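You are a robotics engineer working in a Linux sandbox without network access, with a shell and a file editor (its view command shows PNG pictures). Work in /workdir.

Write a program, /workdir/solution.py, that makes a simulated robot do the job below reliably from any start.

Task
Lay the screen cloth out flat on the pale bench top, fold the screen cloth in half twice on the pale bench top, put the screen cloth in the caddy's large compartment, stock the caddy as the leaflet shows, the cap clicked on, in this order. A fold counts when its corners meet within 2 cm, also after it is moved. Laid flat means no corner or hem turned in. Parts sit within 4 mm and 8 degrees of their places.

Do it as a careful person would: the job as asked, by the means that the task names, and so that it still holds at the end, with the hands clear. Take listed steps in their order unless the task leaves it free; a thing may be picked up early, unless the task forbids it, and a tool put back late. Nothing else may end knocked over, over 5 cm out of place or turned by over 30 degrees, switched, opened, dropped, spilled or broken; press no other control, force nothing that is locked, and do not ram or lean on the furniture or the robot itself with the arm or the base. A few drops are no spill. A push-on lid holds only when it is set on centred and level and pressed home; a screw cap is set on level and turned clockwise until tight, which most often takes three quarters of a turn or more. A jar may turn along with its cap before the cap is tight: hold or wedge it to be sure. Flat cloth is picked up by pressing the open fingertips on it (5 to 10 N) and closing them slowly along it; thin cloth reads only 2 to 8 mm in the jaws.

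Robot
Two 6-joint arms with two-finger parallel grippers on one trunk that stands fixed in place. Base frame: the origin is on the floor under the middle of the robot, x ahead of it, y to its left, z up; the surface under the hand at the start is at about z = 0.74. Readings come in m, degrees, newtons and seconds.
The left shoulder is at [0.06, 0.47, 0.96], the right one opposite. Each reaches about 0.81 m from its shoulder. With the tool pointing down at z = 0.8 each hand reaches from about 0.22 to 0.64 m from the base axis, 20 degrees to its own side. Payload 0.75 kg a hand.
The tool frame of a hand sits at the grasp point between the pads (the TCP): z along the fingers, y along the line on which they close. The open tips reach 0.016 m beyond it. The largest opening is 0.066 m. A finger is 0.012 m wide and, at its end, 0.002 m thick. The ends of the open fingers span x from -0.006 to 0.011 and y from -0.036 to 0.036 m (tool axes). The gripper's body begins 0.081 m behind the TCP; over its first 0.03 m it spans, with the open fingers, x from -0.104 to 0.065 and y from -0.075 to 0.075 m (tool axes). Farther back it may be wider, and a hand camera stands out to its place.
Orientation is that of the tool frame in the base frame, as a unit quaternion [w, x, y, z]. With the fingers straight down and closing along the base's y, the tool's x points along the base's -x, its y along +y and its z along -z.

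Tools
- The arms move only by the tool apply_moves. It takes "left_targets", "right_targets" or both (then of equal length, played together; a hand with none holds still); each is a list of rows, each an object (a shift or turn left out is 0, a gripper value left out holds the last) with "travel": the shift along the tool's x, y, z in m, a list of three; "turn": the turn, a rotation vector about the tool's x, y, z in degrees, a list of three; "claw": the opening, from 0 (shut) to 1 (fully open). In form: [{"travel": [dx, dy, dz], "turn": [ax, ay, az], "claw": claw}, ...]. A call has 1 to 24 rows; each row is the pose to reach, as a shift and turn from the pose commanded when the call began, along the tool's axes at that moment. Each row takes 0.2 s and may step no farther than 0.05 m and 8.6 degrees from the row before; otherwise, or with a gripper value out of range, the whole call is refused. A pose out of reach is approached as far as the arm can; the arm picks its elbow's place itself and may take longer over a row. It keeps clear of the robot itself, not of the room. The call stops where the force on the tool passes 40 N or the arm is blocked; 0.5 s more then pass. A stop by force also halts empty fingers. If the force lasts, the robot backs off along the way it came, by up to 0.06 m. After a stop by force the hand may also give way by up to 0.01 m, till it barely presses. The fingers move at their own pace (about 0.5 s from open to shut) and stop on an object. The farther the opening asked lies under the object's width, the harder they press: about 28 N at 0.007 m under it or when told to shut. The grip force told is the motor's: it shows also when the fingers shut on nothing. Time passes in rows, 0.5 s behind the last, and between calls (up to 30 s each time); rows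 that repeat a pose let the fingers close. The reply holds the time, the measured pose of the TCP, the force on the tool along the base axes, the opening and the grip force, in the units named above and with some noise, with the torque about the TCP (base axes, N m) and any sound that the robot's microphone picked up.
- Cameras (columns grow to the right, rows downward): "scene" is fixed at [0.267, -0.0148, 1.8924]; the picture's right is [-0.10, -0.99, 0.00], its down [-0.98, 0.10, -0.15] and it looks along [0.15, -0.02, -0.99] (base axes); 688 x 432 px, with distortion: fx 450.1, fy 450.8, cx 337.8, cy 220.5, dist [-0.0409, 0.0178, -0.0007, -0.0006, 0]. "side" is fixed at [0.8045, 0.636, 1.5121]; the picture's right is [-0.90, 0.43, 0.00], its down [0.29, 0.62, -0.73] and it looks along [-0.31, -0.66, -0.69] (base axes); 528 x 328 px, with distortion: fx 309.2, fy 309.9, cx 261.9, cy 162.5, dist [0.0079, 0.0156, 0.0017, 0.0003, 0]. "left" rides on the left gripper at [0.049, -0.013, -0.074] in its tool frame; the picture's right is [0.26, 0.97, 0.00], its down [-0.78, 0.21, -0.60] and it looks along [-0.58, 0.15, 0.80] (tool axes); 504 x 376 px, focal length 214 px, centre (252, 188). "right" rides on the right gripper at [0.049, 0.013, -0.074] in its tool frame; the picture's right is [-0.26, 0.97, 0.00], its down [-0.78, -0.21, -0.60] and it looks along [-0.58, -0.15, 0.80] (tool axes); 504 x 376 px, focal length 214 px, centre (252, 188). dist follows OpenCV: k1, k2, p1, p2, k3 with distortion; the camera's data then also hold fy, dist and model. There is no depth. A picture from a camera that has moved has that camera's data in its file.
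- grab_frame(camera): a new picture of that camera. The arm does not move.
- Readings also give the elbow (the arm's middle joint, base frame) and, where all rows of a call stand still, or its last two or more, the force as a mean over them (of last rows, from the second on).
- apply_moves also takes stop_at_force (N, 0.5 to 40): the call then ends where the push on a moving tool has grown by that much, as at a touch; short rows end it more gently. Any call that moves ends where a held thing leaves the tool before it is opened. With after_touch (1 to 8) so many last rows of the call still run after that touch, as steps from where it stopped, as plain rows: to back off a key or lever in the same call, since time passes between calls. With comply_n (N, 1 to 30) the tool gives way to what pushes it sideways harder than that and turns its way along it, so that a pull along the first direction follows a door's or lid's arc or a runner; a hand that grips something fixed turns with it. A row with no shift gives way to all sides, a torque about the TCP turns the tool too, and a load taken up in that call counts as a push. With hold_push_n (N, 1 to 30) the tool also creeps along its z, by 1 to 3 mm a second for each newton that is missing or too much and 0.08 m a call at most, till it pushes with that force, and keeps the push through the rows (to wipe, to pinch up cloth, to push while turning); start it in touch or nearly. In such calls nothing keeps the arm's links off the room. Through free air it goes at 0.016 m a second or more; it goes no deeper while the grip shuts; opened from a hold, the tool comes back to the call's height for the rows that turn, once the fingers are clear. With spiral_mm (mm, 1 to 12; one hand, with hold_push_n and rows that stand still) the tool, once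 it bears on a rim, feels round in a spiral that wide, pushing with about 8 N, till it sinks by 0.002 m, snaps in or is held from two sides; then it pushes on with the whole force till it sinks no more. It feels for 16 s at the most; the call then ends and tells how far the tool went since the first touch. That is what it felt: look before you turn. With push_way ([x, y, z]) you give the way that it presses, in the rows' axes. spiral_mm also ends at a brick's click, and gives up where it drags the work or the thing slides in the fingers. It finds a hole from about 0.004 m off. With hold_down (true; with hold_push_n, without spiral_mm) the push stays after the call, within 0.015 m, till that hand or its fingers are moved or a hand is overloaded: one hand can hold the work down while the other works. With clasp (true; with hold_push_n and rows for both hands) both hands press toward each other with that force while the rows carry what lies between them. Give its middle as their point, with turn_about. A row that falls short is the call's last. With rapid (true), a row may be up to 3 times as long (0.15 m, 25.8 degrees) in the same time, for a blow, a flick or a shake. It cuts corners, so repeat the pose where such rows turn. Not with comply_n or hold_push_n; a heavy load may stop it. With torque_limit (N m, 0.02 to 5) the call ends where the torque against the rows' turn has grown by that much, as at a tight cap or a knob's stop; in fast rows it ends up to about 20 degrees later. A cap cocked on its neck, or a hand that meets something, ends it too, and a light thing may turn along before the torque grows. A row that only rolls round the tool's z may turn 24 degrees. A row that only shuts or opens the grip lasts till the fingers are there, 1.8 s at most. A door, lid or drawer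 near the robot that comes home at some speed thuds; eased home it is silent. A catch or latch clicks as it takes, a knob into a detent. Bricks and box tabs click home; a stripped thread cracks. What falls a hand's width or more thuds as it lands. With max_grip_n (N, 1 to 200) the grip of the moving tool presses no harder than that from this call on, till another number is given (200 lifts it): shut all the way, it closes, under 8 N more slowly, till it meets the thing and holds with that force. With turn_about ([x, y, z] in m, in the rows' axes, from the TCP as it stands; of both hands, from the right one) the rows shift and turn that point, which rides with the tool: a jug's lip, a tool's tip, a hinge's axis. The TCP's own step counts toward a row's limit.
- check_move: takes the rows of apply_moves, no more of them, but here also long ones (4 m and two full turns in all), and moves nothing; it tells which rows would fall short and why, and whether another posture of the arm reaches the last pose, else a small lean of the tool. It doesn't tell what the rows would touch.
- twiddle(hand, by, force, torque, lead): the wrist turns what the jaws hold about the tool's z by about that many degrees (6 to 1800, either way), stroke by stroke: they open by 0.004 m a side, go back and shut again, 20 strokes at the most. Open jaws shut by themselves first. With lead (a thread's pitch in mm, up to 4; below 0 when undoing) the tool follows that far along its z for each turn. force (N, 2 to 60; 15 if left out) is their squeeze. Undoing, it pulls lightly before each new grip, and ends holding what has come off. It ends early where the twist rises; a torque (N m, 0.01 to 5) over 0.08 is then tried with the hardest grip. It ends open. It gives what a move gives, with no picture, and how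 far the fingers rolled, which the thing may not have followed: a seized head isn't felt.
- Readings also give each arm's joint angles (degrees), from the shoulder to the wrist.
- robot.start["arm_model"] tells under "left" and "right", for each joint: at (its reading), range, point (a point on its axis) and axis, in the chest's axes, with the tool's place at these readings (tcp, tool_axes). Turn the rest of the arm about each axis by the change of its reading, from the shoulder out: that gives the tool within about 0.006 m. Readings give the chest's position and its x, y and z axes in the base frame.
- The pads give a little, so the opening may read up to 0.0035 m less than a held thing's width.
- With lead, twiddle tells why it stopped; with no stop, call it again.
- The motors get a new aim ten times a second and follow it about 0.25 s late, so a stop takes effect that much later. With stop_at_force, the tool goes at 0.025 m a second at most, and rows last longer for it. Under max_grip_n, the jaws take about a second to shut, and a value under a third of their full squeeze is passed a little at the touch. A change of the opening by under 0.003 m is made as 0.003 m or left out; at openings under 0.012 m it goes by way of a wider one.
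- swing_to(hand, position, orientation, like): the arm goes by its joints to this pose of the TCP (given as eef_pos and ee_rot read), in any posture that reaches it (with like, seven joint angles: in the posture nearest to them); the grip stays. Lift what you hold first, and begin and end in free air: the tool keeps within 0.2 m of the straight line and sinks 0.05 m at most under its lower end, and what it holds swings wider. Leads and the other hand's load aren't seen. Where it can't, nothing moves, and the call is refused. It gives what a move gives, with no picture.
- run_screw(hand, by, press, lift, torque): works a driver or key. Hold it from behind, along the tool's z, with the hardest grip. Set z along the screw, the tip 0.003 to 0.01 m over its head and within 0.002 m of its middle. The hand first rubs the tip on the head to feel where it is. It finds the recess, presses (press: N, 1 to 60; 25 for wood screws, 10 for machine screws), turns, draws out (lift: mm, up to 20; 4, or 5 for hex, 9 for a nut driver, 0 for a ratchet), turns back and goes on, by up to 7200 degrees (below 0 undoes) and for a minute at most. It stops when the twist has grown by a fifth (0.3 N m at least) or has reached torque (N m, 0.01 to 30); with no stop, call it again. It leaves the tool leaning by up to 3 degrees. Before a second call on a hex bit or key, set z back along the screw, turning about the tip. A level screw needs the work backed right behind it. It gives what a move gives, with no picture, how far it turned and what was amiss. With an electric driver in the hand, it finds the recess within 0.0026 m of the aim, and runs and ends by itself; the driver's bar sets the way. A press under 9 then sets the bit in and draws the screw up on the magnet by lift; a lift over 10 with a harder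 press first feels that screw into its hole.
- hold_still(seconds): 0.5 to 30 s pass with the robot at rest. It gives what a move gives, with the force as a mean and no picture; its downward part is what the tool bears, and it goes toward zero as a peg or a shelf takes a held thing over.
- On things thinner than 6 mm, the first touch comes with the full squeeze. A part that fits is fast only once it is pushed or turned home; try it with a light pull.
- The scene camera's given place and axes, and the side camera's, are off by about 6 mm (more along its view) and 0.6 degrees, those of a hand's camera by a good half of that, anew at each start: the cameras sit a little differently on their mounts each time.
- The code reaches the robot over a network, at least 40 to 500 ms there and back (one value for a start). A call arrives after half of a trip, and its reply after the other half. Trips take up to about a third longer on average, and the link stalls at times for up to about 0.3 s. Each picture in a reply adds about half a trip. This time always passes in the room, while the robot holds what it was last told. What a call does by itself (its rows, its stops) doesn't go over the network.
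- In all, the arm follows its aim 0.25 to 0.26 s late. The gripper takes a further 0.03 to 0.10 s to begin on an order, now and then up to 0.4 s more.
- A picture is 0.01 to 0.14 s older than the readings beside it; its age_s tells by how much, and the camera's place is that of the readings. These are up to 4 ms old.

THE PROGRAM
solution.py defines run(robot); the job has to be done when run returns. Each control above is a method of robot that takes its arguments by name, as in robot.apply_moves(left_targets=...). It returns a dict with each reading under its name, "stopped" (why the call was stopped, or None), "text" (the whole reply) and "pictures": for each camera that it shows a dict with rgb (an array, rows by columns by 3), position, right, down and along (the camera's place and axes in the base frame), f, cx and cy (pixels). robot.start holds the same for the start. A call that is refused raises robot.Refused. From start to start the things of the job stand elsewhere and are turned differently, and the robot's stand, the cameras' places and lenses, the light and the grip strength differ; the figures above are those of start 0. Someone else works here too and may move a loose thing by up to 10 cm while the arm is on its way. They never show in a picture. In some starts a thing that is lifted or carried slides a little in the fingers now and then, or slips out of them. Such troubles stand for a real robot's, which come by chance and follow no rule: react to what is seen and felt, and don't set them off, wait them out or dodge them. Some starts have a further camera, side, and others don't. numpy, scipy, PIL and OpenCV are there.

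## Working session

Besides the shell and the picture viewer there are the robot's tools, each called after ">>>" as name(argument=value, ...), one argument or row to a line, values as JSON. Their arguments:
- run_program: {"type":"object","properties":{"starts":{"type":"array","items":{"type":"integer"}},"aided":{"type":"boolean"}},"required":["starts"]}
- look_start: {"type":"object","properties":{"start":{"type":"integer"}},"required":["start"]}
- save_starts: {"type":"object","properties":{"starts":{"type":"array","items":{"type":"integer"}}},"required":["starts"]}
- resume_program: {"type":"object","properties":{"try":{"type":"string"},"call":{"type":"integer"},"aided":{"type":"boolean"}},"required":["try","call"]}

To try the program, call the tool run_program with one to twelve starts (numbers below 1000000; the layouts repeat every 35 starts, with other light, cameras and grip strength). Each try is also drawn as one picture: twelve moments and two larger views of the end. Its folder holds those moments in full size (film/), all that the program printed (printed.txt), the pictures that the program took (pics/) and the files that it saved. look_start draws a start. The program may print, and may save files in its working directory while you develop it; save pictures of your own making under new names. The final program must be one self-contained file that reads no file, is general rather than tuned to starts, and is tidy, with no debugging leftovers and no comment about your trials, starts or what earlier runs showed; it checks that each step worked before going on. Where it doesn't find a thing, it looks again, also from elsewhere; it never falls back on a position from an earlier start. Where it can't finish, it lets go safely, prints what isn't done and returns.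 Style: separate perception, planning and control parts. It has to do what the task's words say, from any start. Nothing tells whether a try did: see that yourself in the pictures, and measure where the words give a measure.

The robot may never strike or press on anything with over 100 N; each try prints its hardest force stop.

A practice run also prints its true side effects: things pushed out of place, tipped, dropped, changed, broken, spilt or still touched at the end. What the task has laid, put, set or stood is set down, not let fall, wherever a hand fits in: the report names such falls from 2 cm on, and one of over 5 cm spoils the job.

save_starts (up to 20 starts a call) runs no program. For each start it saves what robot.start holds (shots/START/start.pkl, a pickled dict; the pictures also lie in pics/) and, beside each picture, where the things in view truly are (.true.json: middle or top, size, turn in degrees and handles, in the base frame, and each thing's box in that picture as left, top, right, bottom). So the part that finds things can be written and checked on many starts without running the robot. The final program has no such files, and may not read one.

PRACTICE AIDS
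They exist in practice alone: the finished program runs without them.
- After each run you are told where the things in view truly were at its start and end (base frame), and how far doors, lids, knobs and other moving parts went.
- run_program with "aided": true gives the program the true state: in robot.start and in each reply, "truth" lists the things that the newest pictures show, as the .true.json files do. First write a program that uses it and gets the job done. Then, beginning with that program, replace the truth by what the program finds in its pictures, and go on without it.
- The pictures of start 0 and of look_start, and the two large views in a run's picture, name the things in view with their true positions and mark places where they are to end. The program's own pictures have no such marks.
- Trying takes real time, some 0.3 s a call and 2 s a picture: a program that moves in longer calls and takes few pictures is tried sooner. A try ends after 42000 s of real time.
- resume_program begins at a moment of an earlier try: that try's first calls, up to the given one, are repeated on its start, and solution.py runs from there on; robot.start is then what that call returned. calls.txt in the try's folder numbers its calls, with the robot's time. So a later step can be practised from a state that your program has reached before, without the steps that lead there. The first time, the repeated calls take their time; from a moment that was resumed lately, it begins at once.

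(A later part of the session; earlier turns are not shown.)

```bash
cd /workdir; cat dev/dbg.py dev/t12.py; cat dev/a64.py dev/a65.py dev/sum6.py
```

```text
import pickle, time, os, traceback
from PIL import Image
np.set_printoptions(precision=4, suppress=True, linewidth=250)
T0=time.time(); NP=[0]; RIG=[None]; TRUTH={}
def mm(a): return np.round(1000*np.asarray(a,float),1).tolist()
def log(*a):
    r=RIG[0]
    with open('log.txt','a') as f: print('[%d t%.0f]'%(r.robot.n,r.reply['t']) if r else '',*a,file=f)
def thing(rig,name): return TRUTH.get(name)
def true_part(rig,part):
    t=TRUTH.get(part.name)
    return 'TRUE(%s foot %.1f tilt %s%s)'%(mm(t['centre'][:2]),1000*t['foot_top_z'][0],t['tilt'],'' if t['n']==rig.robot.n else ' old') if t else 'TRUE?'
def shot(view,tag,pieces=(),k=1):
    im=np.ascontiguousarray(np.clip(view.rgb,0,255).astype(np.uint8))
    for P,c in pieces: cv2.polylines(im,[cv2.convexHull((view.project(P).clip(-2000,2000)*16).astype(np.int32))],True,(255,0,255),1,cv2.LINE_AA,4)
    Image.fromarray(im).save('s%03d_%s.jpg'%(RIG[0].robot.n,tag),quality=92)
def pack(v): return dict(rgb=np.clip(v.rgb+0.5,0,255).astype(np.uint8),place=v.pose.place,axes=v.pose.axes,focal=v.focal,centre=v.centre,dist=v.distortion,hidden=v.hidden)
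def state(rig):
    return dict(scene=(rig.scene_pose.place,rig.scene_pose.axes),arms={s:dict(e=a.errors.values,cmd=(a.command.place,a.command.axes),aim=a.aim,way=a.way,trim=a.trim,opening=a.opening) for s,a in rig.arms.items()})
def load_state(rig,name):
    d=pickle.load(open(name,'rb')); rig.scene_pose=Pose(*d['scene'])
    for s,a in rig.arms.items():
        v=d['arms'][s]; a.errors.values=v['e']; a.command=Pose(*v['cmd']); a.aim=v['aim']; a.way=v['way']; a.trim=v['trim']; a.opening=v['opening']; a.in_step=True
    rig.robot.n=d['n']; return d
class Counted:
    def __init__(s,robot,base=0): s._r=robot; s.n=base; s.start=robot.start; s.Refused=robot.Refused; s.note(robot.start)
    def note(s,r):
        for t in r.get('truth') or []: TRUTH[t['name']]={**t,'n':s.n}
    def __getattr__(s,k):
        f=getattr(s._r,k)
        def g(**kw):
            r=f(**kw); s.n+=1; s.note(r); L=r['text'].split('\n'); i=[j for j,l in enumerate(L) if l.startswith('chest axes')]
            note=[l for l in L[i[0]+1:] if not l.startswith('stops so far')] if i else []
            if note or r.get('stopped'): log('NOTE',k,' | '.join(note)[:400],'STOPPED',r.get('stopped'),{a:b for a,b in r.items() if 'sound' in a or 'hear' in a})
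            return r
        return g
def begin(robot,path=None):
    rig=RIG[0]=Rig(Counted(robot))
    if path: rig.extra=load_state(rig,'/workdir/runs/'+path)
    return rig
def checkpoint(rig,name,**extra):
    rig.take(rig.robot.hold_still(seconds=0.5))
    pickle.dump({**state(rig),'n':rig.robot.n,**extra},open(name+'.pkl','wb')); log('CHECKPOINT',name,'real %.0f'%(time.time()-T0))
def top_view(view,marks=(),lo=(0.2,-0.6),hi=(0.75,0.5),cell=0.0015,outline=None):
    g=Grid(np.array(lo),np.array(hi),cell); im=np.clip(cv2.remap(view.rgb.astype(np.float32),g.pixels(view),None,cv2.INTER_CUBIC),0,255).astype(np.uint8)
    if outline is not None: cv2.polylines(im,[(g.index(outline.points)[:,::-1]*16).astype(np.int32)],True,(0,0,255),1,cv2.LINE_AA,4)
    for k,m in enumerate(marks):
        p=tuple(int(v) for v in g.index(np.array(m))[::-1]); cv2.circle(im,p,3,(255,0,0),1); cv2.putText(im,str(k),(p[0]+4,p[1]-4),0,.4,(255,0,0),1)
    return im
def top(rig,tag,view=None,extra=(),**kw):
    view=view or rig.look('scene'); c=TRUTH.get('screen cloth') or {}
    Image.fromarray(top_view(view,list(c.get('own_corners',[]))+list(extra),**kw)).save('s%03d_%s_top.jpg'%(rig.robot.n,tag),quality=92)
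    return view
def keep(view,tag,h=None):
    rig=RIG[0]; d=dict(view=pack(view),truth={k:v for k,v in TRUTH.items()},n=rig.robot.n)
    if h is not None:
        hand=h.arm.pose; g=h.held.carried(h.grip,hand)
        d.update(part=h.part.name,side=h.side,hand=(hand.place,hand.axes),guess=(g.foot,g.axis),width=h.arm.width,seated=[p.name for p in h.bench.seated],caddy=(h.bench.caddy.middle,h.bench.caddy.yaw))
    pickle.dump(d,open('k%03d_%s.pkl'%(rig.robot.n,tag),'wb'))
def tc():
    t=TRUTH.get('screen cloth'); return np.array(t['own_corners'])
def clog(tag):
    t=TRUTH.get('screen cloth')
    if t: C=tc(); log(tag,'corners',np.round(C*1000).astype(int).tolist(),'gaps',np.round(1000*length(C[:,None]-C[None])[np.triu_indices(4,1)]).astype(int).tolist(),'open',t['lies_open'],'top',t['top_z'],'' if t['n']==RIG[0].robot.n else 'old')
def csnap(scene,bench,tag,extra=()):
    rig=RIG[0]; o=bench.cloth; clog(tag)
    if o is None: return
    l,b=o.sides(); log(tag,'area %.3f'%(o.area/CLOTH_SIDE**2),'sides',mm(l),'bulge',mm(b),'miss',mm(-o.depth(o.full_corners())),'FLAT' if lies_flat(o) else '')
    top(rig,tag,scene,lo=bench.place(-0.02,1.04),hi=bench.place(0.46,0.08),cell=0.0016)
    pickle.dump(dict(view=pack(scene),outline=o.points,truth=dict(TRUTH),held=np.array(extra),corner=bench.corner,tray=(bench.tray.middle,bench.tray.yaw),caddy=(bench.caddy.middle,bench.caddy.yaw)),open('c%03d_%s.pkl'%(rig.robot.n,tag),'wb'))
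FILM=[]
def film(rig,tag,cams):
    if tag in FILM:
        for c in cams:
            try: shot(rig.look(c),tag+'_'+c[0])
            except rig.robot.Refused: pass
        clog(tag)
def rejoin(robot,path,n):
    rig=begin(robot,path); rig.robot.n=n
    for s in SIDES: rig.arms[s].lost_command(); rig.arms[s].opening=rig.arms[s].width; rig.resume(s)
    return rig
SNAPS=itertools.count()
def stage_hook(rig,bench,k): checkpoint(rig,'st%d_%d'%(k,rig.robot.n+1),faces=bench.fold_faces)
def layers(bench,order):
    C=tc()*1000; m,inw=bench.cloth.side_facing(bench.fold_faces); m=m*1000; rt=np.array([inw[1],-inw[0]])
    log('LAYERS u',np.round((C[order,:2]-m)@inw).astype(int),'v',np.round((C[order,:2]-m)@rt).astype(int),'z',np.round(C[order,2]-740).astype(int),'max %.0f'%length(C[:,None]-C[None]).max(),'top',TRUTH['screen cloth']['top_z'],'share %.2f'%(4*bench.cloth.share),mm(bench.cloth.box()))
def layer_order():
    C=tc(); r=np.argsort(C[:,1]); R=sorted(r[:2],key=lambda i:C[i,2]); L=sorted(r[2:],key=lambda i:C[i,2]); return [R[1],R[0],L[0],L[1]]
def mid_hook(bench): pass
USE_TRUTH=[False]
def rise_hook(rig,bench,view,corner,yaw,seen):
    shot(view,'peek'); z=None; i=None
    if 'screen cloth' in TRUTH:
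        C=tc(); m=length(C[:,:2]-corner)<0.06; z=C[m,2]-BENCH_Z; i=(corner-C[m,:2])@direction(yaw)
    log('RISE',mm(seen[0]),'true',None if z is None else mm(z),'pointed',seen[1],'in',None if i is None else mm(i),'lack',mm(-bench.cloth.depth(corner)[0]),'yaw %.0f share %.2f'%(yaw,bench.cloth.share))
    pickle.dump(dict(view=pack(view),truth=dict(TRUTH),outline=bench.cloth.points,corner=corner,out=direction(yaw),scene=rig.scene_pose.place,sview=pack(bench.scene)),open('p%03d.pkl'%rig.robot.n,'wb'))

def lee(o): return round(1000*next((l for l in np.arange(-0.009,0.03,0.0005) if lies_folded(o,2,l)),0.099),1)
class Enough(Exception): pass
FILM+=['ridge']; CAP_T=2300
ORDER=[None]
def f1(rig,bench):
    grips=needed(plan_first_fold(rig.errors,bench))[0]; key,tw=bar_between(grips); F=tc()
    r=np.argsort(F[:,:2]@direction(key[3])); f=lambda i:F[i,:2]@direction(key[3]+90); o=sorted(r[:2],key=f)+sorted(r[2:],key=f)   # Lb Lt Rb Rt
    ORDER[0]=[o[3],o[2],o[0],o[1]]; log('FLATZ',mm(F[ORDER[0],2]-BENCH_Z),'bar',round(key[3])); fold_once(rig,bench)
def mid_hook(bench): layers(bench,ORDER[0]); LAST[0]=bench.cloth
def q(k):
    def g(bench):
        if LAST[0] is not bench.cloth: layers(bench,ORDER[0])
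        LAST[0]=bench.cloth; return OLD[k][2](bench)
    return g
OLD=list(CLOTH_STEPS); LAST=[None]
for k in (1,2,3,4): CLOTH_STEPS[k]=(OLD[k][0],f1 if k==1 else OLD[k][1],q(k))
_spread=spread_once
def spread_once(rig,*a):
    if rig.reply['t']>CAP_T: raise Enough()
    return _spread(rig,*a)
_handle=handle
def handle(rig,*a):
    if rig.reply['t']>CAP_T+400: raise Enough()
    return _handle(rig,*a)
def run(robot):
    rig=begin(robot)
    try:
        bench=find_bench(rig,get_ready(rig)); checkpoint(rig,'ready')
        for part in PARTS: search(rig,bench,part)
        put_cloth_away(rig,bench,[])
        if rig.reply['t']<1200: log('AGAIN'); put_cloth_away(rig,bench,[])
        stock_caddy(rig,bench); log('ALL STOCKED'); look_at_cloth(rig,bench); layers(bench,ORDER[0])
    except Exception: log(traceback.format_exc())
    log('real',time.time()-T0)
# lacking corners: peek pictures with truth and what followed
import sys,glob,re,numpy as np
from PIL import Image,ImageDraw
rows=[]
for run in sys.argv[1].split(','):
  for d in sorted(glob.glob('/workdir/runs/%s_start*'%run)):
    L=open(d+'/log.txt').read().split('\n')
    for i,l in enumerate(L):
        m=re.match(r'\[(\d+) t\d+\] RISE (\S+) true (\[.*?\]) pointed (\w+) in (\[.*?\]) lack (\S+) yaw (\S+) share (\S+)',l)
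        if m and float(m[8])>0.8 and float(m[6])>float(sys.argv[2]):
            nxt=''
            for j in range(i+1,min(i+14,len(L))):
                if 'RISE' in L[j]:
                    if nxt: n=re.search(r'RISE (\S+) true (\[.*?\]) pointed (\w+) in (\[.*?\]) lack (\S+) yaw (\S+)',L[j]); nxt+=' -> z%s in%s lack %s%s'%(n[2],n[4],n[5],'' if abs(float(n[6])-float(m[7]))<40 else ' OTHER')
                    break
                if 'DID k' in L[j]: nxt='k'
                if 'hems' in L[j]: break
            rows.append((d,int(m[1]),'%s:%s r%s z%s %s in%s lack %s y%s %s'%(d[14:].replace('_start','/'),m[1],m[2],m[3],m[4][0],m[5],m[6],m[7],nxt)))
for r in rows: print(r[2])
if len(sys.argv)>3:
    R=[r for r in rows if r[0].split('start')[1] in sys.argv[3].split(',')][:24]
    W=Image.new('RGB',(4*400,(len(R)+3)//4*260))
    for k,r in enumerate(R):
        im=Image.open('%s/s%03d_peek.jpg'%r[:2]).crop((152,60,352,190)).resize((400,260),Image.BICUBIC); ImageDraw.Draw(im).text((2,2),r[2][4:],fill=(255,0,0)); W.paste(im,(k%4*400,k//4*260))
    W.save('/workdir/view/a.png')
import subprocess,re,sys,numpy as np
R=[]
for run in sys.argv[1:]:
    L=subprocess.run(['python3','f2.py',run],capture_output=True,text=True).stdout.split('\n')
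    for a,b in zip(L,L[1:]):
        m=re.search(r'u \[(.*?)\] v \[(.*?)\] z \[(.*?)\] max (\d+)',b)
        if not m: continue
        u,v=(np.array(m[k].split(),float) for k in (1,2)); o=''
        for i,j in ((0,3),(1,2)):
            A=(u[j]-u[i])/2; th=-(v[j]-v[i])/2/147; o+=' | left %4.0f right %4.0f  sum %4.0f vmean %3.0f'%(A-th*132,A-th*17,u[i]+u[j]-294,(v[i]+v[j])/2)
        R.append((int(m[4]),'%s %-9s %-22s gap %3s%s'%(run,' '.join(a.split()[:2]),a.split(':')[-1],m[4],o)))
for r in sorted(R): print(r[1])
# whole history: sum6.py RUN [v]
import sys,glob,re
V=len(sys.argv)>2
for d in sorted(glob.glob('/workdir/runs/%s_start*'%sys.argv[1]),key=lambda s:int(s.split('start')[1])):
    out=[]; act=''; gap=[]
    if V and d.split('start')[1] not in sys.argv[2:] and sys.argv[2]!='v': continue
    for l in open(d+'/log.txt'):
        if re.match(r'\S*(Error|Trouble|Mishap)',l): out.append(l.strip()[:70])
        m=re.match(r'\[(\d+) t(\d+)\] (.*)',l)
        if not m: continue
        r=m[3]
        if r.startswith('DID'):
            w=r.split(); act+={'shallow':'S','deep':'D','strip':'1:','pull':'p','slide':'sl'}.get(w[1],w[1])+(w[2][0] if w[1] in('shallow','deep') else '')
        elif k:=re.match('MISHAP (fold it in half again|fold it in half|put it in the caddy|make its corners) (.*)',r):
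            if 'does not lie' not in k[2]: out.append('X%s(%s)'%({21:'F2',15:'F1',19:'C',16:'E'}[len(k[1])],k[2][-28:]))
        elif r.startswith('MISHAP'): act+='X'
        elif (k:=re.match(r'f(\d+) area ([\d.]+) .*miss \[(.*)\] *(FLAT)?',r)):
            a=float(k[2])
            if V: out.append('%s%s%.0f%s%s'%('#%s:'%k[1] if int(k[1])%10==0 else '',act,100*a,'/%.0f'%max(map(float,k[3].split(','))) if a>0.9 else '','F' if k[4] else ''))
            act=''
        elif k:=re.match(r'RISE (\S+) true (\[.*?\]|None)',r):
            if float(r.split()[-1])<0.5: out.append('%sr%s(%s)'%(act,k[1].split('.')[0],'%.0f'%max(eval(k[2])) if eval(k[2]) else ''))
        elif r.startswith('LAYERS'): gap.append(re.search(r'max (\d+)',r)[1])
        elif k:=re.match(r'f\d+ corners .* gaps \[(.*)\] open',r): g=sorted(map(int,k[1].split(',')))
        elif k:=re.match('STEP (.*) (True|False)',r):
            n={'lay':'FLAT','put':'C','mak':'E'}.get(k[1][:3],'F2' if 'again' in k[1] else 'F1')
            out.append('%s@%s'%(n,m[2]) if n=='FLAT' else '%s%s%s'%(n,'+' if k[2]=='True' else '-',g[1] if n=='F1' else '>'.join(gap))); gap=[]
        elif r.startswith(('AGAIN','ALL STOCKED','END')): out.append(r[:60]+'@'+m[2])
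    print(d.split('start')[1],'|',' '.join(out))
```

```bash
cd /workdir/dev; python3 sum6.py 108 v; echo; python3 sum6.py 104; echo; python3 sum6.py 103; cat f2.py; python3 a65.py 103 104 108
```

```text
75 | #0:18 1:41 St27 X29 X31 1:28 Sa43 St69 Da66 p83 #10:p84 p83 p86 p81 p90 Dt77 p95/13 p97/15 p97/18 k96/20 #20:k97/21 Flip76 Da76 p94/9 p95/15 p96/16 p97/16 p99/16 Flip80 Dt77 #30:p95/11 p96/11 p96/15 p99/17 Flip78 Da78 p79 p87 p97/17 p98/16 #40:Flip79 Dt78 p87 p96/9 p97/15 Flip77 Da76 p94/13 p95/14 p96/14 #50:k96/14 k96/14 Dt78 p90/14 p95/14 p98/14 k96/14 Flip77 Da73 p94/11 #60:p97/16
109 | #0:24 1:29 1:28 St56 Sa53 St81 Da70 p95/7 p96/6F p97/7F #10:97/7F FLAT@707 48 F1+4 XF2(rs have not caught the cloth) 47 Da34 1:38 St58 Sa76 Dt69 p90/7 p91/7 #20:p90 p94/6 p96/6 k96/6 Da75 p85 p85 p84 p86 Dt73 #30:p95/5 p96/7 p97/8F p97/6F k97/4F 97/4F FLAT@1635 49 F1+5 XF2(rs have not caught the cloth) 48 Da36 Da31 #40:Sa81 Dt71 p92/4 p92/7 p94/4F p96/4 k96/3F 96/4F FLAT@2109 48 F1+10 XF2(rs have not caught the cloth) 48 #50:Da35 St64 X51
131 | #0:21 1:37 Sa42 St66 Sa77 Dt76 p91/15 p93/18 p95/20 p96/17 #10:p94/18 p97/18 sl96/17 k96/17 k96/17 k96/17 k96/18 Flip75 Dt69 p85 #20:p94/20 p97/19 k98/8F k98/8F 98/8F FLAT@1063 49 F1+12 26 F2+27 26 r12(9) 26 E-22>22 X25 #30:1:34 Sa41 St73 Da76 p77 p83 p95/8 p98/7F 98/6F FLAT@1578 47 F1+13 #40:25 F2-69 1:25 X26 X27 1:25 1:25 1:39 1:31 1:40 Sa44 #50:1:35 Sa46 X44 St78 Da74 p77 p81 p86 p92/16 p95/14 #60:p95/13 k96/14 k95/13 k95/12
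140 | #0:29 1:29 X30 X30 X30 X33 1:27 Sa69 Dt74 p93/3 #10:p93/3 p96/7F p98/8F p99/7F k99/5F k99/6F 99/6F FLAT@839 50 F1+7 XF2(rs have not caught the cloth) 47 X49 #20:Dt33 Sa35 Sa36 St31 X32 Sa48 St71 St83 St83 1:30 #30:Sa47 1:40 St39 1:31 St35 1:23 Sa59 St78 Da73 p93/7 #40:p95/7 p96/9 p98/11 k97/23 Flip78 Dt73 p86 p89 p92/6 p94/4 #50:p95/6 p95/3F k95/4F 95/4F FLAT@2413 48 F1+10 XF2(rs have not caught the cloth) 47
141 | #0:21 X21 1:29 1:34 Sa37 St41 Sa38 St36 Sa44 X44 #10:X47 X47 X48 1:25 Sa38 St65 Da69 p78 p81 p82 #20:p97/21 p94/20 p95/24 k95/18 k94/23 k92/22 Dt75 X72 Dt51 Da67 #30:p68 p69 p69 p69 Sa95/16 Flip81 Dt76 p84 p83 p85 #40:p91/14 p94/14 p93/13 k93/14 Da77 p89 p95/14 p96/16 p98/14 Flip84 #50:Dt77 p95/13 p96/14 p96/14 p98/14
142 | #0:26 1:38 X40 St34 Sa70 Dt71 p85 p94/4 p95/4 p98/8F #10:98/8F FLAT@683 49 F1-24 Da42 Sa47 X48 X48 St80 Da73 p72 p85 #20:p82 p85 p84 p88 Dt69 p95/18 p97/18 p97/19 k97/21 X25 #30:Sa46 St96/21 Dt76 p93/18 p94/17 p94/18 p96/9 p96/7F p97/6F 97/6F FLAT@1899 #40:50 F1+7 25 F2+14 25 r6(7) 25 E+14>14 25 C+22
143 | #0:24 1:35 Sa60 Dt67 p83 p96/6F p98/5F 98/5F FLAT@450 50 F1+8 26 F2+20 #10:26 26 E-17>17 1:54 Sa82 St84 Da70 p85 p97/4 p99/2F sl99/4F #20:k98/4F 98/4F FLAT@961 50 F1+4 28 F2-51 X28 X28 X28 X27 X27 1:24 #30:1:29 X29 St48 Sa56 St93/11 Da79 p90 p95/8 p96/8 p97/10 #40:p99/10 k98/8F 98/8F FLAT@1693 50 F1+14 26 F2-29 1:53 X52 X51 X52 St51 #50:Sa88 Dt78 p93/4 p96/7F p98/6F p99/7F k98/8F 98/7F FLAT@2242 50 F1+18 XF2(rs have not caught the cloth) 48
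146 | #0:30 1:XX26 1:XX25 1:XX40 StXX46 SaXX72 StXX86 DaXX74 pXX87 pXX94/13 #10:pXX98/14 FlipXX79 DtXX76 pXX87 pXX91/14 pXX93/15 pXX96/14 pXX97/13 FlipXX73 DaXX75 #20:pXX74 pXX74 pXX77 pXX75 pXX74 pXX81
147 | #0:X24 1:32 Sa40 X42 X41 X41 St85 Da72 p95/6 p97/7F #10:k97/3F 97/3F FLAT@671 50 F1+4 26 F2+40 XE(rs have not caught the cloth) 26 1:38 Sa45 St44 St75 Da74 #20:p88 p96/8 p96/10 p98/9 Flip77 Dt76 p94/4 p96/7 p98/7 k97/17 #30:Da77 p95/10 p95/10 p96/10 k96/14 k96/15 Flip84 Dt73 p92/7 p95/8F #40:p96/10 p97/10 k97/7F 97/7F FLAT@1872 50 F1+9 XF2(rs have not caught the cloth) 47 Da33 1:25 1:30 1:35 #50:Sa36 1:29 Sa32 1:37 Sa41
148 | #0:25 1:24 Sa49 St49 X48 X49 X53 Sa68 St84 Da74 #10:p87 p96/20 p96/17 p97/28 k96/26 k96/14 Dt76 p85 p87 p91/15 #20:p91/35 p93/24 p94/28 sl96/13 k96/17 Flip79 Da74 p86 p91/30 p92/26 #30:p92/26 p94/24 p97/22 sl98/21 k97/10 k97/11 k97/10 Dt74 p87 p91/9 #40:p94/14 p94/13 p95/14 p95/13 sl96/14 Flip74 Da73 p87 p88 p96/16 #50:p96/16 p98/15 Flip78 Dt74 p93/12 p97/12
149 | #0:27 1:34 1:47 X52 St46 Sa44 1:38 X40 X41 X40 #10:1:43 X43 St40 Sa84 Dt70 p92/7 p97/12 k96/12 Dt76 p91/9 #20:p93/11 p95/11 Flip81 Da74 p85 p96/6 p98/8F k98/7F 98/7F FLAT@1374 50 F1+21 #30:26 F2+19 26 26 E-20>20 1:43 Sa46 St46 Sa43 St92/17 Da76 p94/14 #40:p96/20 k96/19 k96/20 Flip79 Dt76 p96/9 p96/10 p99/11 k97/9 Flip78 #50:Da75 p94/10 p94/15 p99/12 k98/16
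150 | #0:23 1:52 X52 X54 X54 1:48 Sa49 St86 Da73 p92/4 #10:p94/7 p96/13 p97/13 k96/6F k97/5F 97/6F FLAT@759 49 F1+11 31 F2-159 1:34 St49 #20:Sa39 St73 St83 Da74 p91/14 p92/14 p96/14 p96/12 p96/12 k96/15 #30:Flip79 Dt74 p94/8 p95/12 p95/11 Flip78 Da75 p96/9 p96/10 p99/11 #40:99/11 FLAT@1832 50 F1+8 XF2(rs have not caught the cloth) 48 Sa53 X49 Sa70 Dt70 p84 p89 p90 #50:p93/16 p93/16 p95/14 k94/15 k94/15

75 | FLAT@913 F1+15 XF2(rs have not caught the cloth) FLAT@2125 F1-35
108 | FLAT@516 F1+4 F2+22 E-19>19 r4(7) E+19>21>21 C+14 AGAIN@743
109 | FLAT@587 F1+4 F2-38 FLAT@1386 F1+4 F2-40 FLAT@2214 F1+8 F2+25 E-23>23 E-23>24>24 E-24>24>24
112 | FLAT@436 F1-14 FLAT@879 F1+5 F2+12 r6(8) E+10>10 C+8 AGAIN@1038
122 | FLAT@1620 F1+11 F2+12 r8(11) E+10>10 C+15 ALL STOCKED@2209
124 | FLAT@448 F1+6 F2+21 E-21>21 E-21>19>19 XE(rs have not caught the cloth) FLAT@1604 F1+10 F2+26 E-23>23 r16(15) r11(11) E+23>22>22 C+17 ALL STOCKED@2198
125 | FLAT@790 F1+10 F2+13 r11(12) E+12>12 C+12 AGAIN@957 FLAT@1932 F1+6 F2-53
127 | FLAT@576 F1+5 F2-39 FLAT@1138 F1+8 F2+10 r12(12) E+12>12 C+12 ALL STOCKED@1690
130 | FLAT@1114 F1+13 F2+21 r9(7) E+20>20 C+12 ALL STOCKED@1680
131 | FLAT@564 F1+8 XF2(rs have not caught the cloth) FLAT@1156 F1+11 F2-168 FLAT@1855 F1+11 XF2(rs have not caught the cloth) FLAT@2404 F1+4 F2-170
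132 | FLAT@1192 F1+12 F2-118 FLAT@2030 F1-35 FLAT@2339 F1+10 F2+16 r15(15) r10(11) E+15>11 C+13
138 | FLAT@673 F1+10 F2+18 r15(17) r7(11) E+18>16 C+14 AGAIN@861 FLAT@1236 F1-14 FLAT@2441 F1+5 F2+18 r11(12) E+13>13 C+15

70 | FLAT@750 F1+6 F2+29 E-24>24 E-24>24>24 E-24>22>22 FLAT@1367 F1+10 F2+28 XE(rs have not caught the cloth) XE(rs have not caught the cloth) FLAT@2377 F1+3 XF2(rs have not caught the cloth)
71 | FLAT@776 F1+5 F2+16 r-2(3) E+15>15 C+11 AGAIN@972 FLAT@1298 F1-9 FLAT@2259 F1+8 F2+22 r6(12) E+23>23 C+18
72 | FLAT@557 F1+9 F2+19 r6(11) E+16>16 C+9 AGAIN@752 FLAT@1453 F1+9 F2-52
75 | FLAT@499 F1+4 F2-35 FLAT@1098 F1+7 F2-95 FLAT@1883 F1-24 FLAT@2140 F1-35 FLAT@2445 F1+6 F2-187
80 | 
84 | FLAT@1272 F1+19 F2-38
88 | 
93 | FLAT@1032 F1+17 F2+21 r-67(8) E+18>18 C+12 ALL STOCKED@1612
98 | FLAT@934 F1+8 F2+26 r0(12) E+19>19 C+12 AGAIN@1111
100 | FLAT@626 F1+8 F2+13 r2(11) E+14>14 C+10 AGAIN@814 FLAT@1912 F1+12 XF2(rs have not caught the cloth)
101 | FLAT@633 FLAT@1548 F1+12 F2+21 r7(19) r5(11) E+19>17 C+12 ALL STOCKED@2209
104 | FLAT@1045 F1+14 XF2(rs have not caught the cloth) FLAT@1826 F1+13 XF2(rs have not caught the cloth)
import sys,glob,re
for d in sorted(glob.glob('/workdir/runs/%s_start*'%sys.argv[1]),key=lambda s:int(s.split('start')[1])):
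    on=False
    for l in open(d+'/log.txt'):
        if 'F2 plan' in l: on=True; print(d.split('start')[1],l.split()[0][1:],l.split('F2 plan')[1].strip(),end=': '); n=0
        elif not on: continue
        elif 'pinched' in l: print('P%.0f'%(1e4*float(re.search(r', (0\.\d+), \[',l)[1])),end=' ')
        elif '] hold' in l and n==0: print('h'+'/'.join('%.0f'%(1e4*float(x)) for x in l.split('[')[-1][:-2].split(',')),end=' ')
        elif 'LAYERS' in l:
            s=re.sub(r'\[ ','[',re.sub(' +',' ',l.split('LAYERS')[1].strip()))
            if n==0 or s!=last: print('\n     ',s,end='')
            n+=1; last=s
        elif 'STEP' in l or 'MISHAP' in l: on=False; print(' OK' if 'True' in l else '')
104 127 526    P43 h42 h42/44        gap  10 | left    0 right    2  sum    4 vmean  63 | left    0 right   -0  sum    7 vmean  61
104 112 424    P31 h31 h31/44        gap  12 | left    2 right    2  sum  -11 vmean  62 | left    2 right    2  sum    3 vmean  58
104 122 737    P46 h46 h46/46        gap  12 | left   -2 right    2  sum   -7 vmean  68 | left    0 right    0  sum   -1 vmean  65
103 100 308    P37 h31 h31/41        gap  13 | left    2 right    4  sum   -9 vmean  76 | left   -1 right    1  sum   -2 vmean  74
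104 125 379    P35 h34 h34/43        gap  13 | left    2 right    2  sum   -4 vmean  72 | left    2 right    0  sum    6 vmean  66
108 142 752    P41 h41 h41/38        gap  14 | left   -3 right    1  sum  -18 vmean  60 | left    2 right    2  sum   -3 vmean  60
103 71 364     P34 h34 h34/40        gap  16 | left    1 right    3  sum  -26 vmean  64 | left   -2 right   -0  sum   -6 vmean  58
104 132 996    P51 h51 h47/51        gap  16 | left    3 right    4  sum  -16 vmean  67 | left    3 right    2  sum   -9 vmean  65
104 138 1140   P57 h57 h57/38        gap  18 | left   -2 right   -0  sum  -16 vmean  70 | left    7 right    7  sum   -5 vmean  70
104 138 337    P38 h30 h30/42        gap  18 | left    4 right    6  sum  -14 vmean  74 | left   -1 right    0  sum    7 vmean  72
103 72 267     P54 h34 h34/41        gap  19 | left    3 right    5  sum  -17 vmean  66 | left   -1 right    1  sum    0 vmean  60
108 149 599    P49 h48 h48/47        gap  19 | left    2 right    2  sum   -3 vmean  68 | left  -13 right   -8  sum   -4 vmean  60
108 143 229    P29 h29 h29/38        gap  20 | left   -2 right    1  sum  -10 vmean  70 | left    4 right    6  sum    9 vmean  66
103 101 720    P46 h46 h46/41        gap  21 | left    3 right    6  sum  -10 vmean  68 | left   -2 right   -0  sum   10 vmean  64
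103 93 488     P67 h32 h32/58        gap  21 | left    3 right    4  sum  -11 vmean  77 | left   -0 right    1  sum   14 vmean  72
104 124 233    P42 h42 h42/36        gap  21 | left   -0 right   -1  sum  -12 vmean  64 | left    4 right    2  sum   20 vmean  53
104 130 549    P32 h32 h32/38        gap  21 | left    4 right    6  sum   -2 vmean  78 | left    3 right    1  sum   16 vmean  68
103 71 955     P47 h47 h47/49        gap  22 | left    2 right    6  sum  -23 vmean  68 | left    2 right    5  sum  -18 vmean  62
104 108 229    P32 h32 h32/104       gap  22 | left    1 right    3  sum  -12 vmean  68 | left    4 right    7  sum    2 vmean  65
104 109 930    P68 h22 h22/32        gap  25 | left   17 right   10  sum  -19 vmean  54 | left    4 right    1  sum    4 vmean  46
103 98 437     P33 h33 h33/48        gap  26 | left    8 right    8  sum  -14 vmean  72 | left   -2 right   -2  sum   15 vmean  62
104 124 736    P29 h29 h29/43        gap  26 | left    4 right    4  sum  -24 vmean  63 | left   -1 right   -4  sum    6 vmean  56
108 131 491    P48 h48 h31/48        gap  27 | left    3 right    3  sum  -19 vmean  70 | left   -3 right    4  sum   -2 vmean  60
103 70 646     P53 h20 h20/43        gap  28 | left    4 right    1  sum   -1 vmean  64 | left    2 right    2  sum   35 vmean  50
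103 70 374     P42 h29 h29/40        gap  29 | left    2 right    7  sum  -15 vmean  68 | left    1 right    2  sum   15 vmean  62
108 143 766    P48 h48 h48/45        gap  29 | left   -2 right    6  sum  -16 vmean  70 | left    2 right    2  sum    9 vmean  63
103 75 258     P22 h22 h22/84        gap  35 | left    6 right   -0  sum    2 vmean  66 | left    9 right   14  sum   19 vmean  55
103 84 551     P45 h42 h42/38        gap  38 | left   -5 right    3  sum  -18 vmean  66 | left    2 right   11  sum    4 vmean  60
104 109 276    P48 h48 h48/42        gap  38 | left    1 right    5  sum  -12 vmean  70 | left    5 right   12  sum    9 vmean  62
104 127 281    P21 h21 h21/40        gap  39 | left   -2 right  -10  sum  -15 vmean  66 | left    7 right    0  sum   19 vmean  60
104 109 597    P35 h35 h35/40        gap  40 | left   -1 right    7  sum  -14 vmean  63 | left    5 right   12  sum    7 vmean  60
108 147 331    P42 h42 h42/44        gap  40 | left    7 right   14  sum  -11 vmean  62 | left    1 right   -2  sum   19 vmean  50
108 143 443    P48 h48 h45/42        gap  51 | left    4 right   17  sum   -5 vmean  64 | left    3 right   12  sum    7 vmean  59
103 72 625     P48 h44 h44/48        gap  52 | left    3 right   16  sum  -15 vmean  64 | left   -2 right    0  sum    3 vmean  60
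104 125 873    P48 h48 h48/39        gap  53 | left    8 right   20  sum   -7 vmean  58 | left    2 right   14  sum   -4 vmean  52
108 131 714    P54 h27 h27/44        gap  69 | left    5 right   21  sum  -19 vmean  38 | left   16 right   16  sum   30 vmean  33
103 75 524     P53 h36 h36/43        gap  95 | left    0 right    3  sum   -1 vmean  64 | left  -12 right   16  sum   49 vmean  22
104 132 531    P39 h39 h39/82        gap 118 | left    2 right    5  sum  -22 vmean  59 | left    2 right    3  sum   76 vmean -36
108 150 335    P58 h18 h18/28        gap 159 | left   -0 right    2  sum   -5 vmean  67 | left   53 right   41  sum  -18 vmean -67
104 131 526    P34 h31 h31/116       gap 168 | left   12 right   13  sum  -22 vmean  66 | left  -32 right    2  sum   57 vmean -47
104 131 1080   P54 h54 h54/41        gap 170 | left    2 right    2  sum  -37 vmean  69 | left  -20 right    4  sum   50 vmean -61
103 75 1110    P77 h22 h22/31        gap 187 | left   -2 right   -9  sum  -13 vmean  84 | left   11 right   27  sum   25 vmean -66
```

```bash
cd /workdir/dev; python3 a64.py 108 8.5
```

```text
108/131:333 r13.4 z[1.0] F in[33.1] lack 17.2 y32 k -> z[1.0] in[33.5] lack 18.0
108/131:348 r11.3 z[1.0] F in[33.5] lack 18.0 y34 
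108/131:427 r17.0 z[19.0] T in[23.0] lack 19.4 y135 k -> z[12.0] in[5.5] lack 7.5
108/131:1047 r3.0 z[1.0] F in[18.7] lack 13.0 y-117 
108/140:811 r12.8 z[1.0] F in[39.1] lack 10.7 y-110 k -> z[1.0] in[40.8] lack 22.7
108/140:829 r11.7 z[1.0] F in[40.8] lack 22.7 y-118 
108/141:505 r4.7 z[2.0] F in[33.9] lack 18.1 y-103 k -> z[5.0] in[30.0] lack 22.6
108/141:522 r10.5 z[5.0] F in[30.0] lack 22.6 y-104 
108/141:903 r9.4 z[11.0] F in[28.8] lack 14.5 y-41 
108/141:1002 r-1.1 z[1.0] F in[18.5] lack 14.4 y-118 
108/142:548 r6.4 z[1.0] F in[40.2] lack 18.6 y-47 k -> z[1.0] in[42.4] lack 21.2
108/142:563 r10.0 z[1.0] F in[42.4] lack 21.2 y-44 
108/143:714 r19.4 z[19.0] T in[8.7] lack 10.0 y46 k -> z[6.0] in[2.4] lack 7.5
108/146:449 r7.2 z[1.0] F in[23.8] lack 13.6 y-45 
108/146:666 r9.9 z[14.0] F in[17.8] lack 13.3 y-137 
108/147:521 r8.8 z[13.0] F in[17.2] lack 9.2 y-40 
108/147:613 r6.4 z[1.0] F in[14.6] lack 16.9 y45 
108/147:685 r9.3 z[7.0] T in[9.5] lack 9.4 y49 k -> z[2.0] in[13.2] lack 14.4
108/147:700 r4.2 z[2.0] F in[13.2] lack 14.4 y49 
108/147:709 r14.9 z[1.0] T in[4.3] lack 9.9 y-114 k -> z[1.0] in[1.0] lack 10.6
108/147:726 r7.4 z[1.0] F in[1.0] lack 10.6 y-116 
108/147:822 r12.5 z[10.0] T in[4.8] lack 9.8 y137 k -> z[1.0] in[1.5] lack 7.2
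108/148:341 r5.5 z[3.0] F in[43.8] lack 26.1 y148 k -> z[6.0] in[32.1] lack 9.6
108/148:355 r8.3 z[6.0] F in[32.1] lack 9.6 y141 
108/148:365 r11.4 z[12.0] F in[18.2] lack 13.7 y-30 
108/148:471 r5.5 z[3.0] F in[30.8] lack 13.3 y156 
108/148:481 r12.3 z[13.0] F in[17.5] lack 12.6 y-26 k -> z[10.0] in[18.5] lack 17.0
108/148:496 r12.2 z[10.0] F in[18.5] lack 17.0 y-25 
108/148:616 r10.1 z[10.0] F in[39.8] lack 20.8 y57 k -> z[13.0] in[0.6] lack -2.5
108/148:667 r8.4 z[1.0] F in[7.1] lack 9.9 y-110 
108/148:878 r2.0 z[1.0] F in[19.5] lack 15.0 y147 
108/148:888 r10.7 z[12.0] F in[15.6] lack 10.7 y-34 
108/148:947 r6.1 z[11.0] F in[21.0] lack 11.8 y45 
108/148:956 r6.9 z[1.0] F in[6.2] lack 9.3 y-117 
108/149:373 r3.0 z[1.0] F in[19.6] lack 12.5 y46 
108/149:466 r2.0 z[1.0] F in[15.2] lack 10.8 y-114 
108/149:785 r16.8 z[17.0] T in[11.1] lack 12.4 y62 
108/149:803 r10.0 z[11.0] T in[8.8] lack 9.9 y150 
108/149:813 r8.1 z[16.0] F in[34.6] lack 18.9 y-34 k -> z[17.0] in[33.0] lack 20.4
108/149:828 r10.3 z[17.0] F in[33.0] lack 20.4 y-30 
108/149:903 r9.4 z[1.0] T in[2.7] lack 9.0 y142 k -> z[1.0] in[-2.7] lack 3.6
108/149:923 r-6.5 z[1.0] F in[20.9] lack 9.1 y-114 
108/149:1002 r16.1 z[16.0] T in[8.0] lack 10.4 y60 
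108/149:1030 r3.0 z[11.0] F in[27.8] lack 15.8 y-34 
108/150:266 r20.8 z[20.0] T in[9.2] lack 13.0 y49 k -> z[3.0] in[-6.4] lack 1.5
108/150:535 r13.1 z[12.0] F in[5.8] lack 12.3 y48 k -> z[8.0] in[8.8] lack 15.1
108/150:550 r9.6 z[8.0] F in[8.8] lack 15.1 y48 
108/150:642 r9.3 z[10.0] F in[13.2] lack 11.2 y139 
108/150:728 r9.0 z[2.0] F in[4.8] lack 11.0 y50 
108/150:922 r10.1 z[9.0] F in[7.7] lack 14.0 y50 
108/75:360 r7.4 z[1.0] F in[33.7] lack 18.5 y140 k -> z[1.0] in[34.3] lack 20.4
108/75:374 r13.0 z[1.0] F in[34.3] lack 20.4 y137 
108/75:497 r10.5 z[15.0] F in[20.0] lack 15.5 y48 
108/75:599 r5.5 z[1.0] F in[30.9] lack 16.9 y138 
108/75:694 r8.8 z[10.0] F in[21.0] lack 16.5 y55 
108/75:786 r8.3 z[2.0] F in[28.9] lack 15.1 y139 
108/75:871 r9.3 z[11.0] F in[18.3] lack 13.5 y54 
108/75:971 r8.7 z[11.0] F in[18.1] lack 13.7 y48 
108/75:1067 r6.4 z[1.0] F in[29.6] lack 15.9 y140 
```

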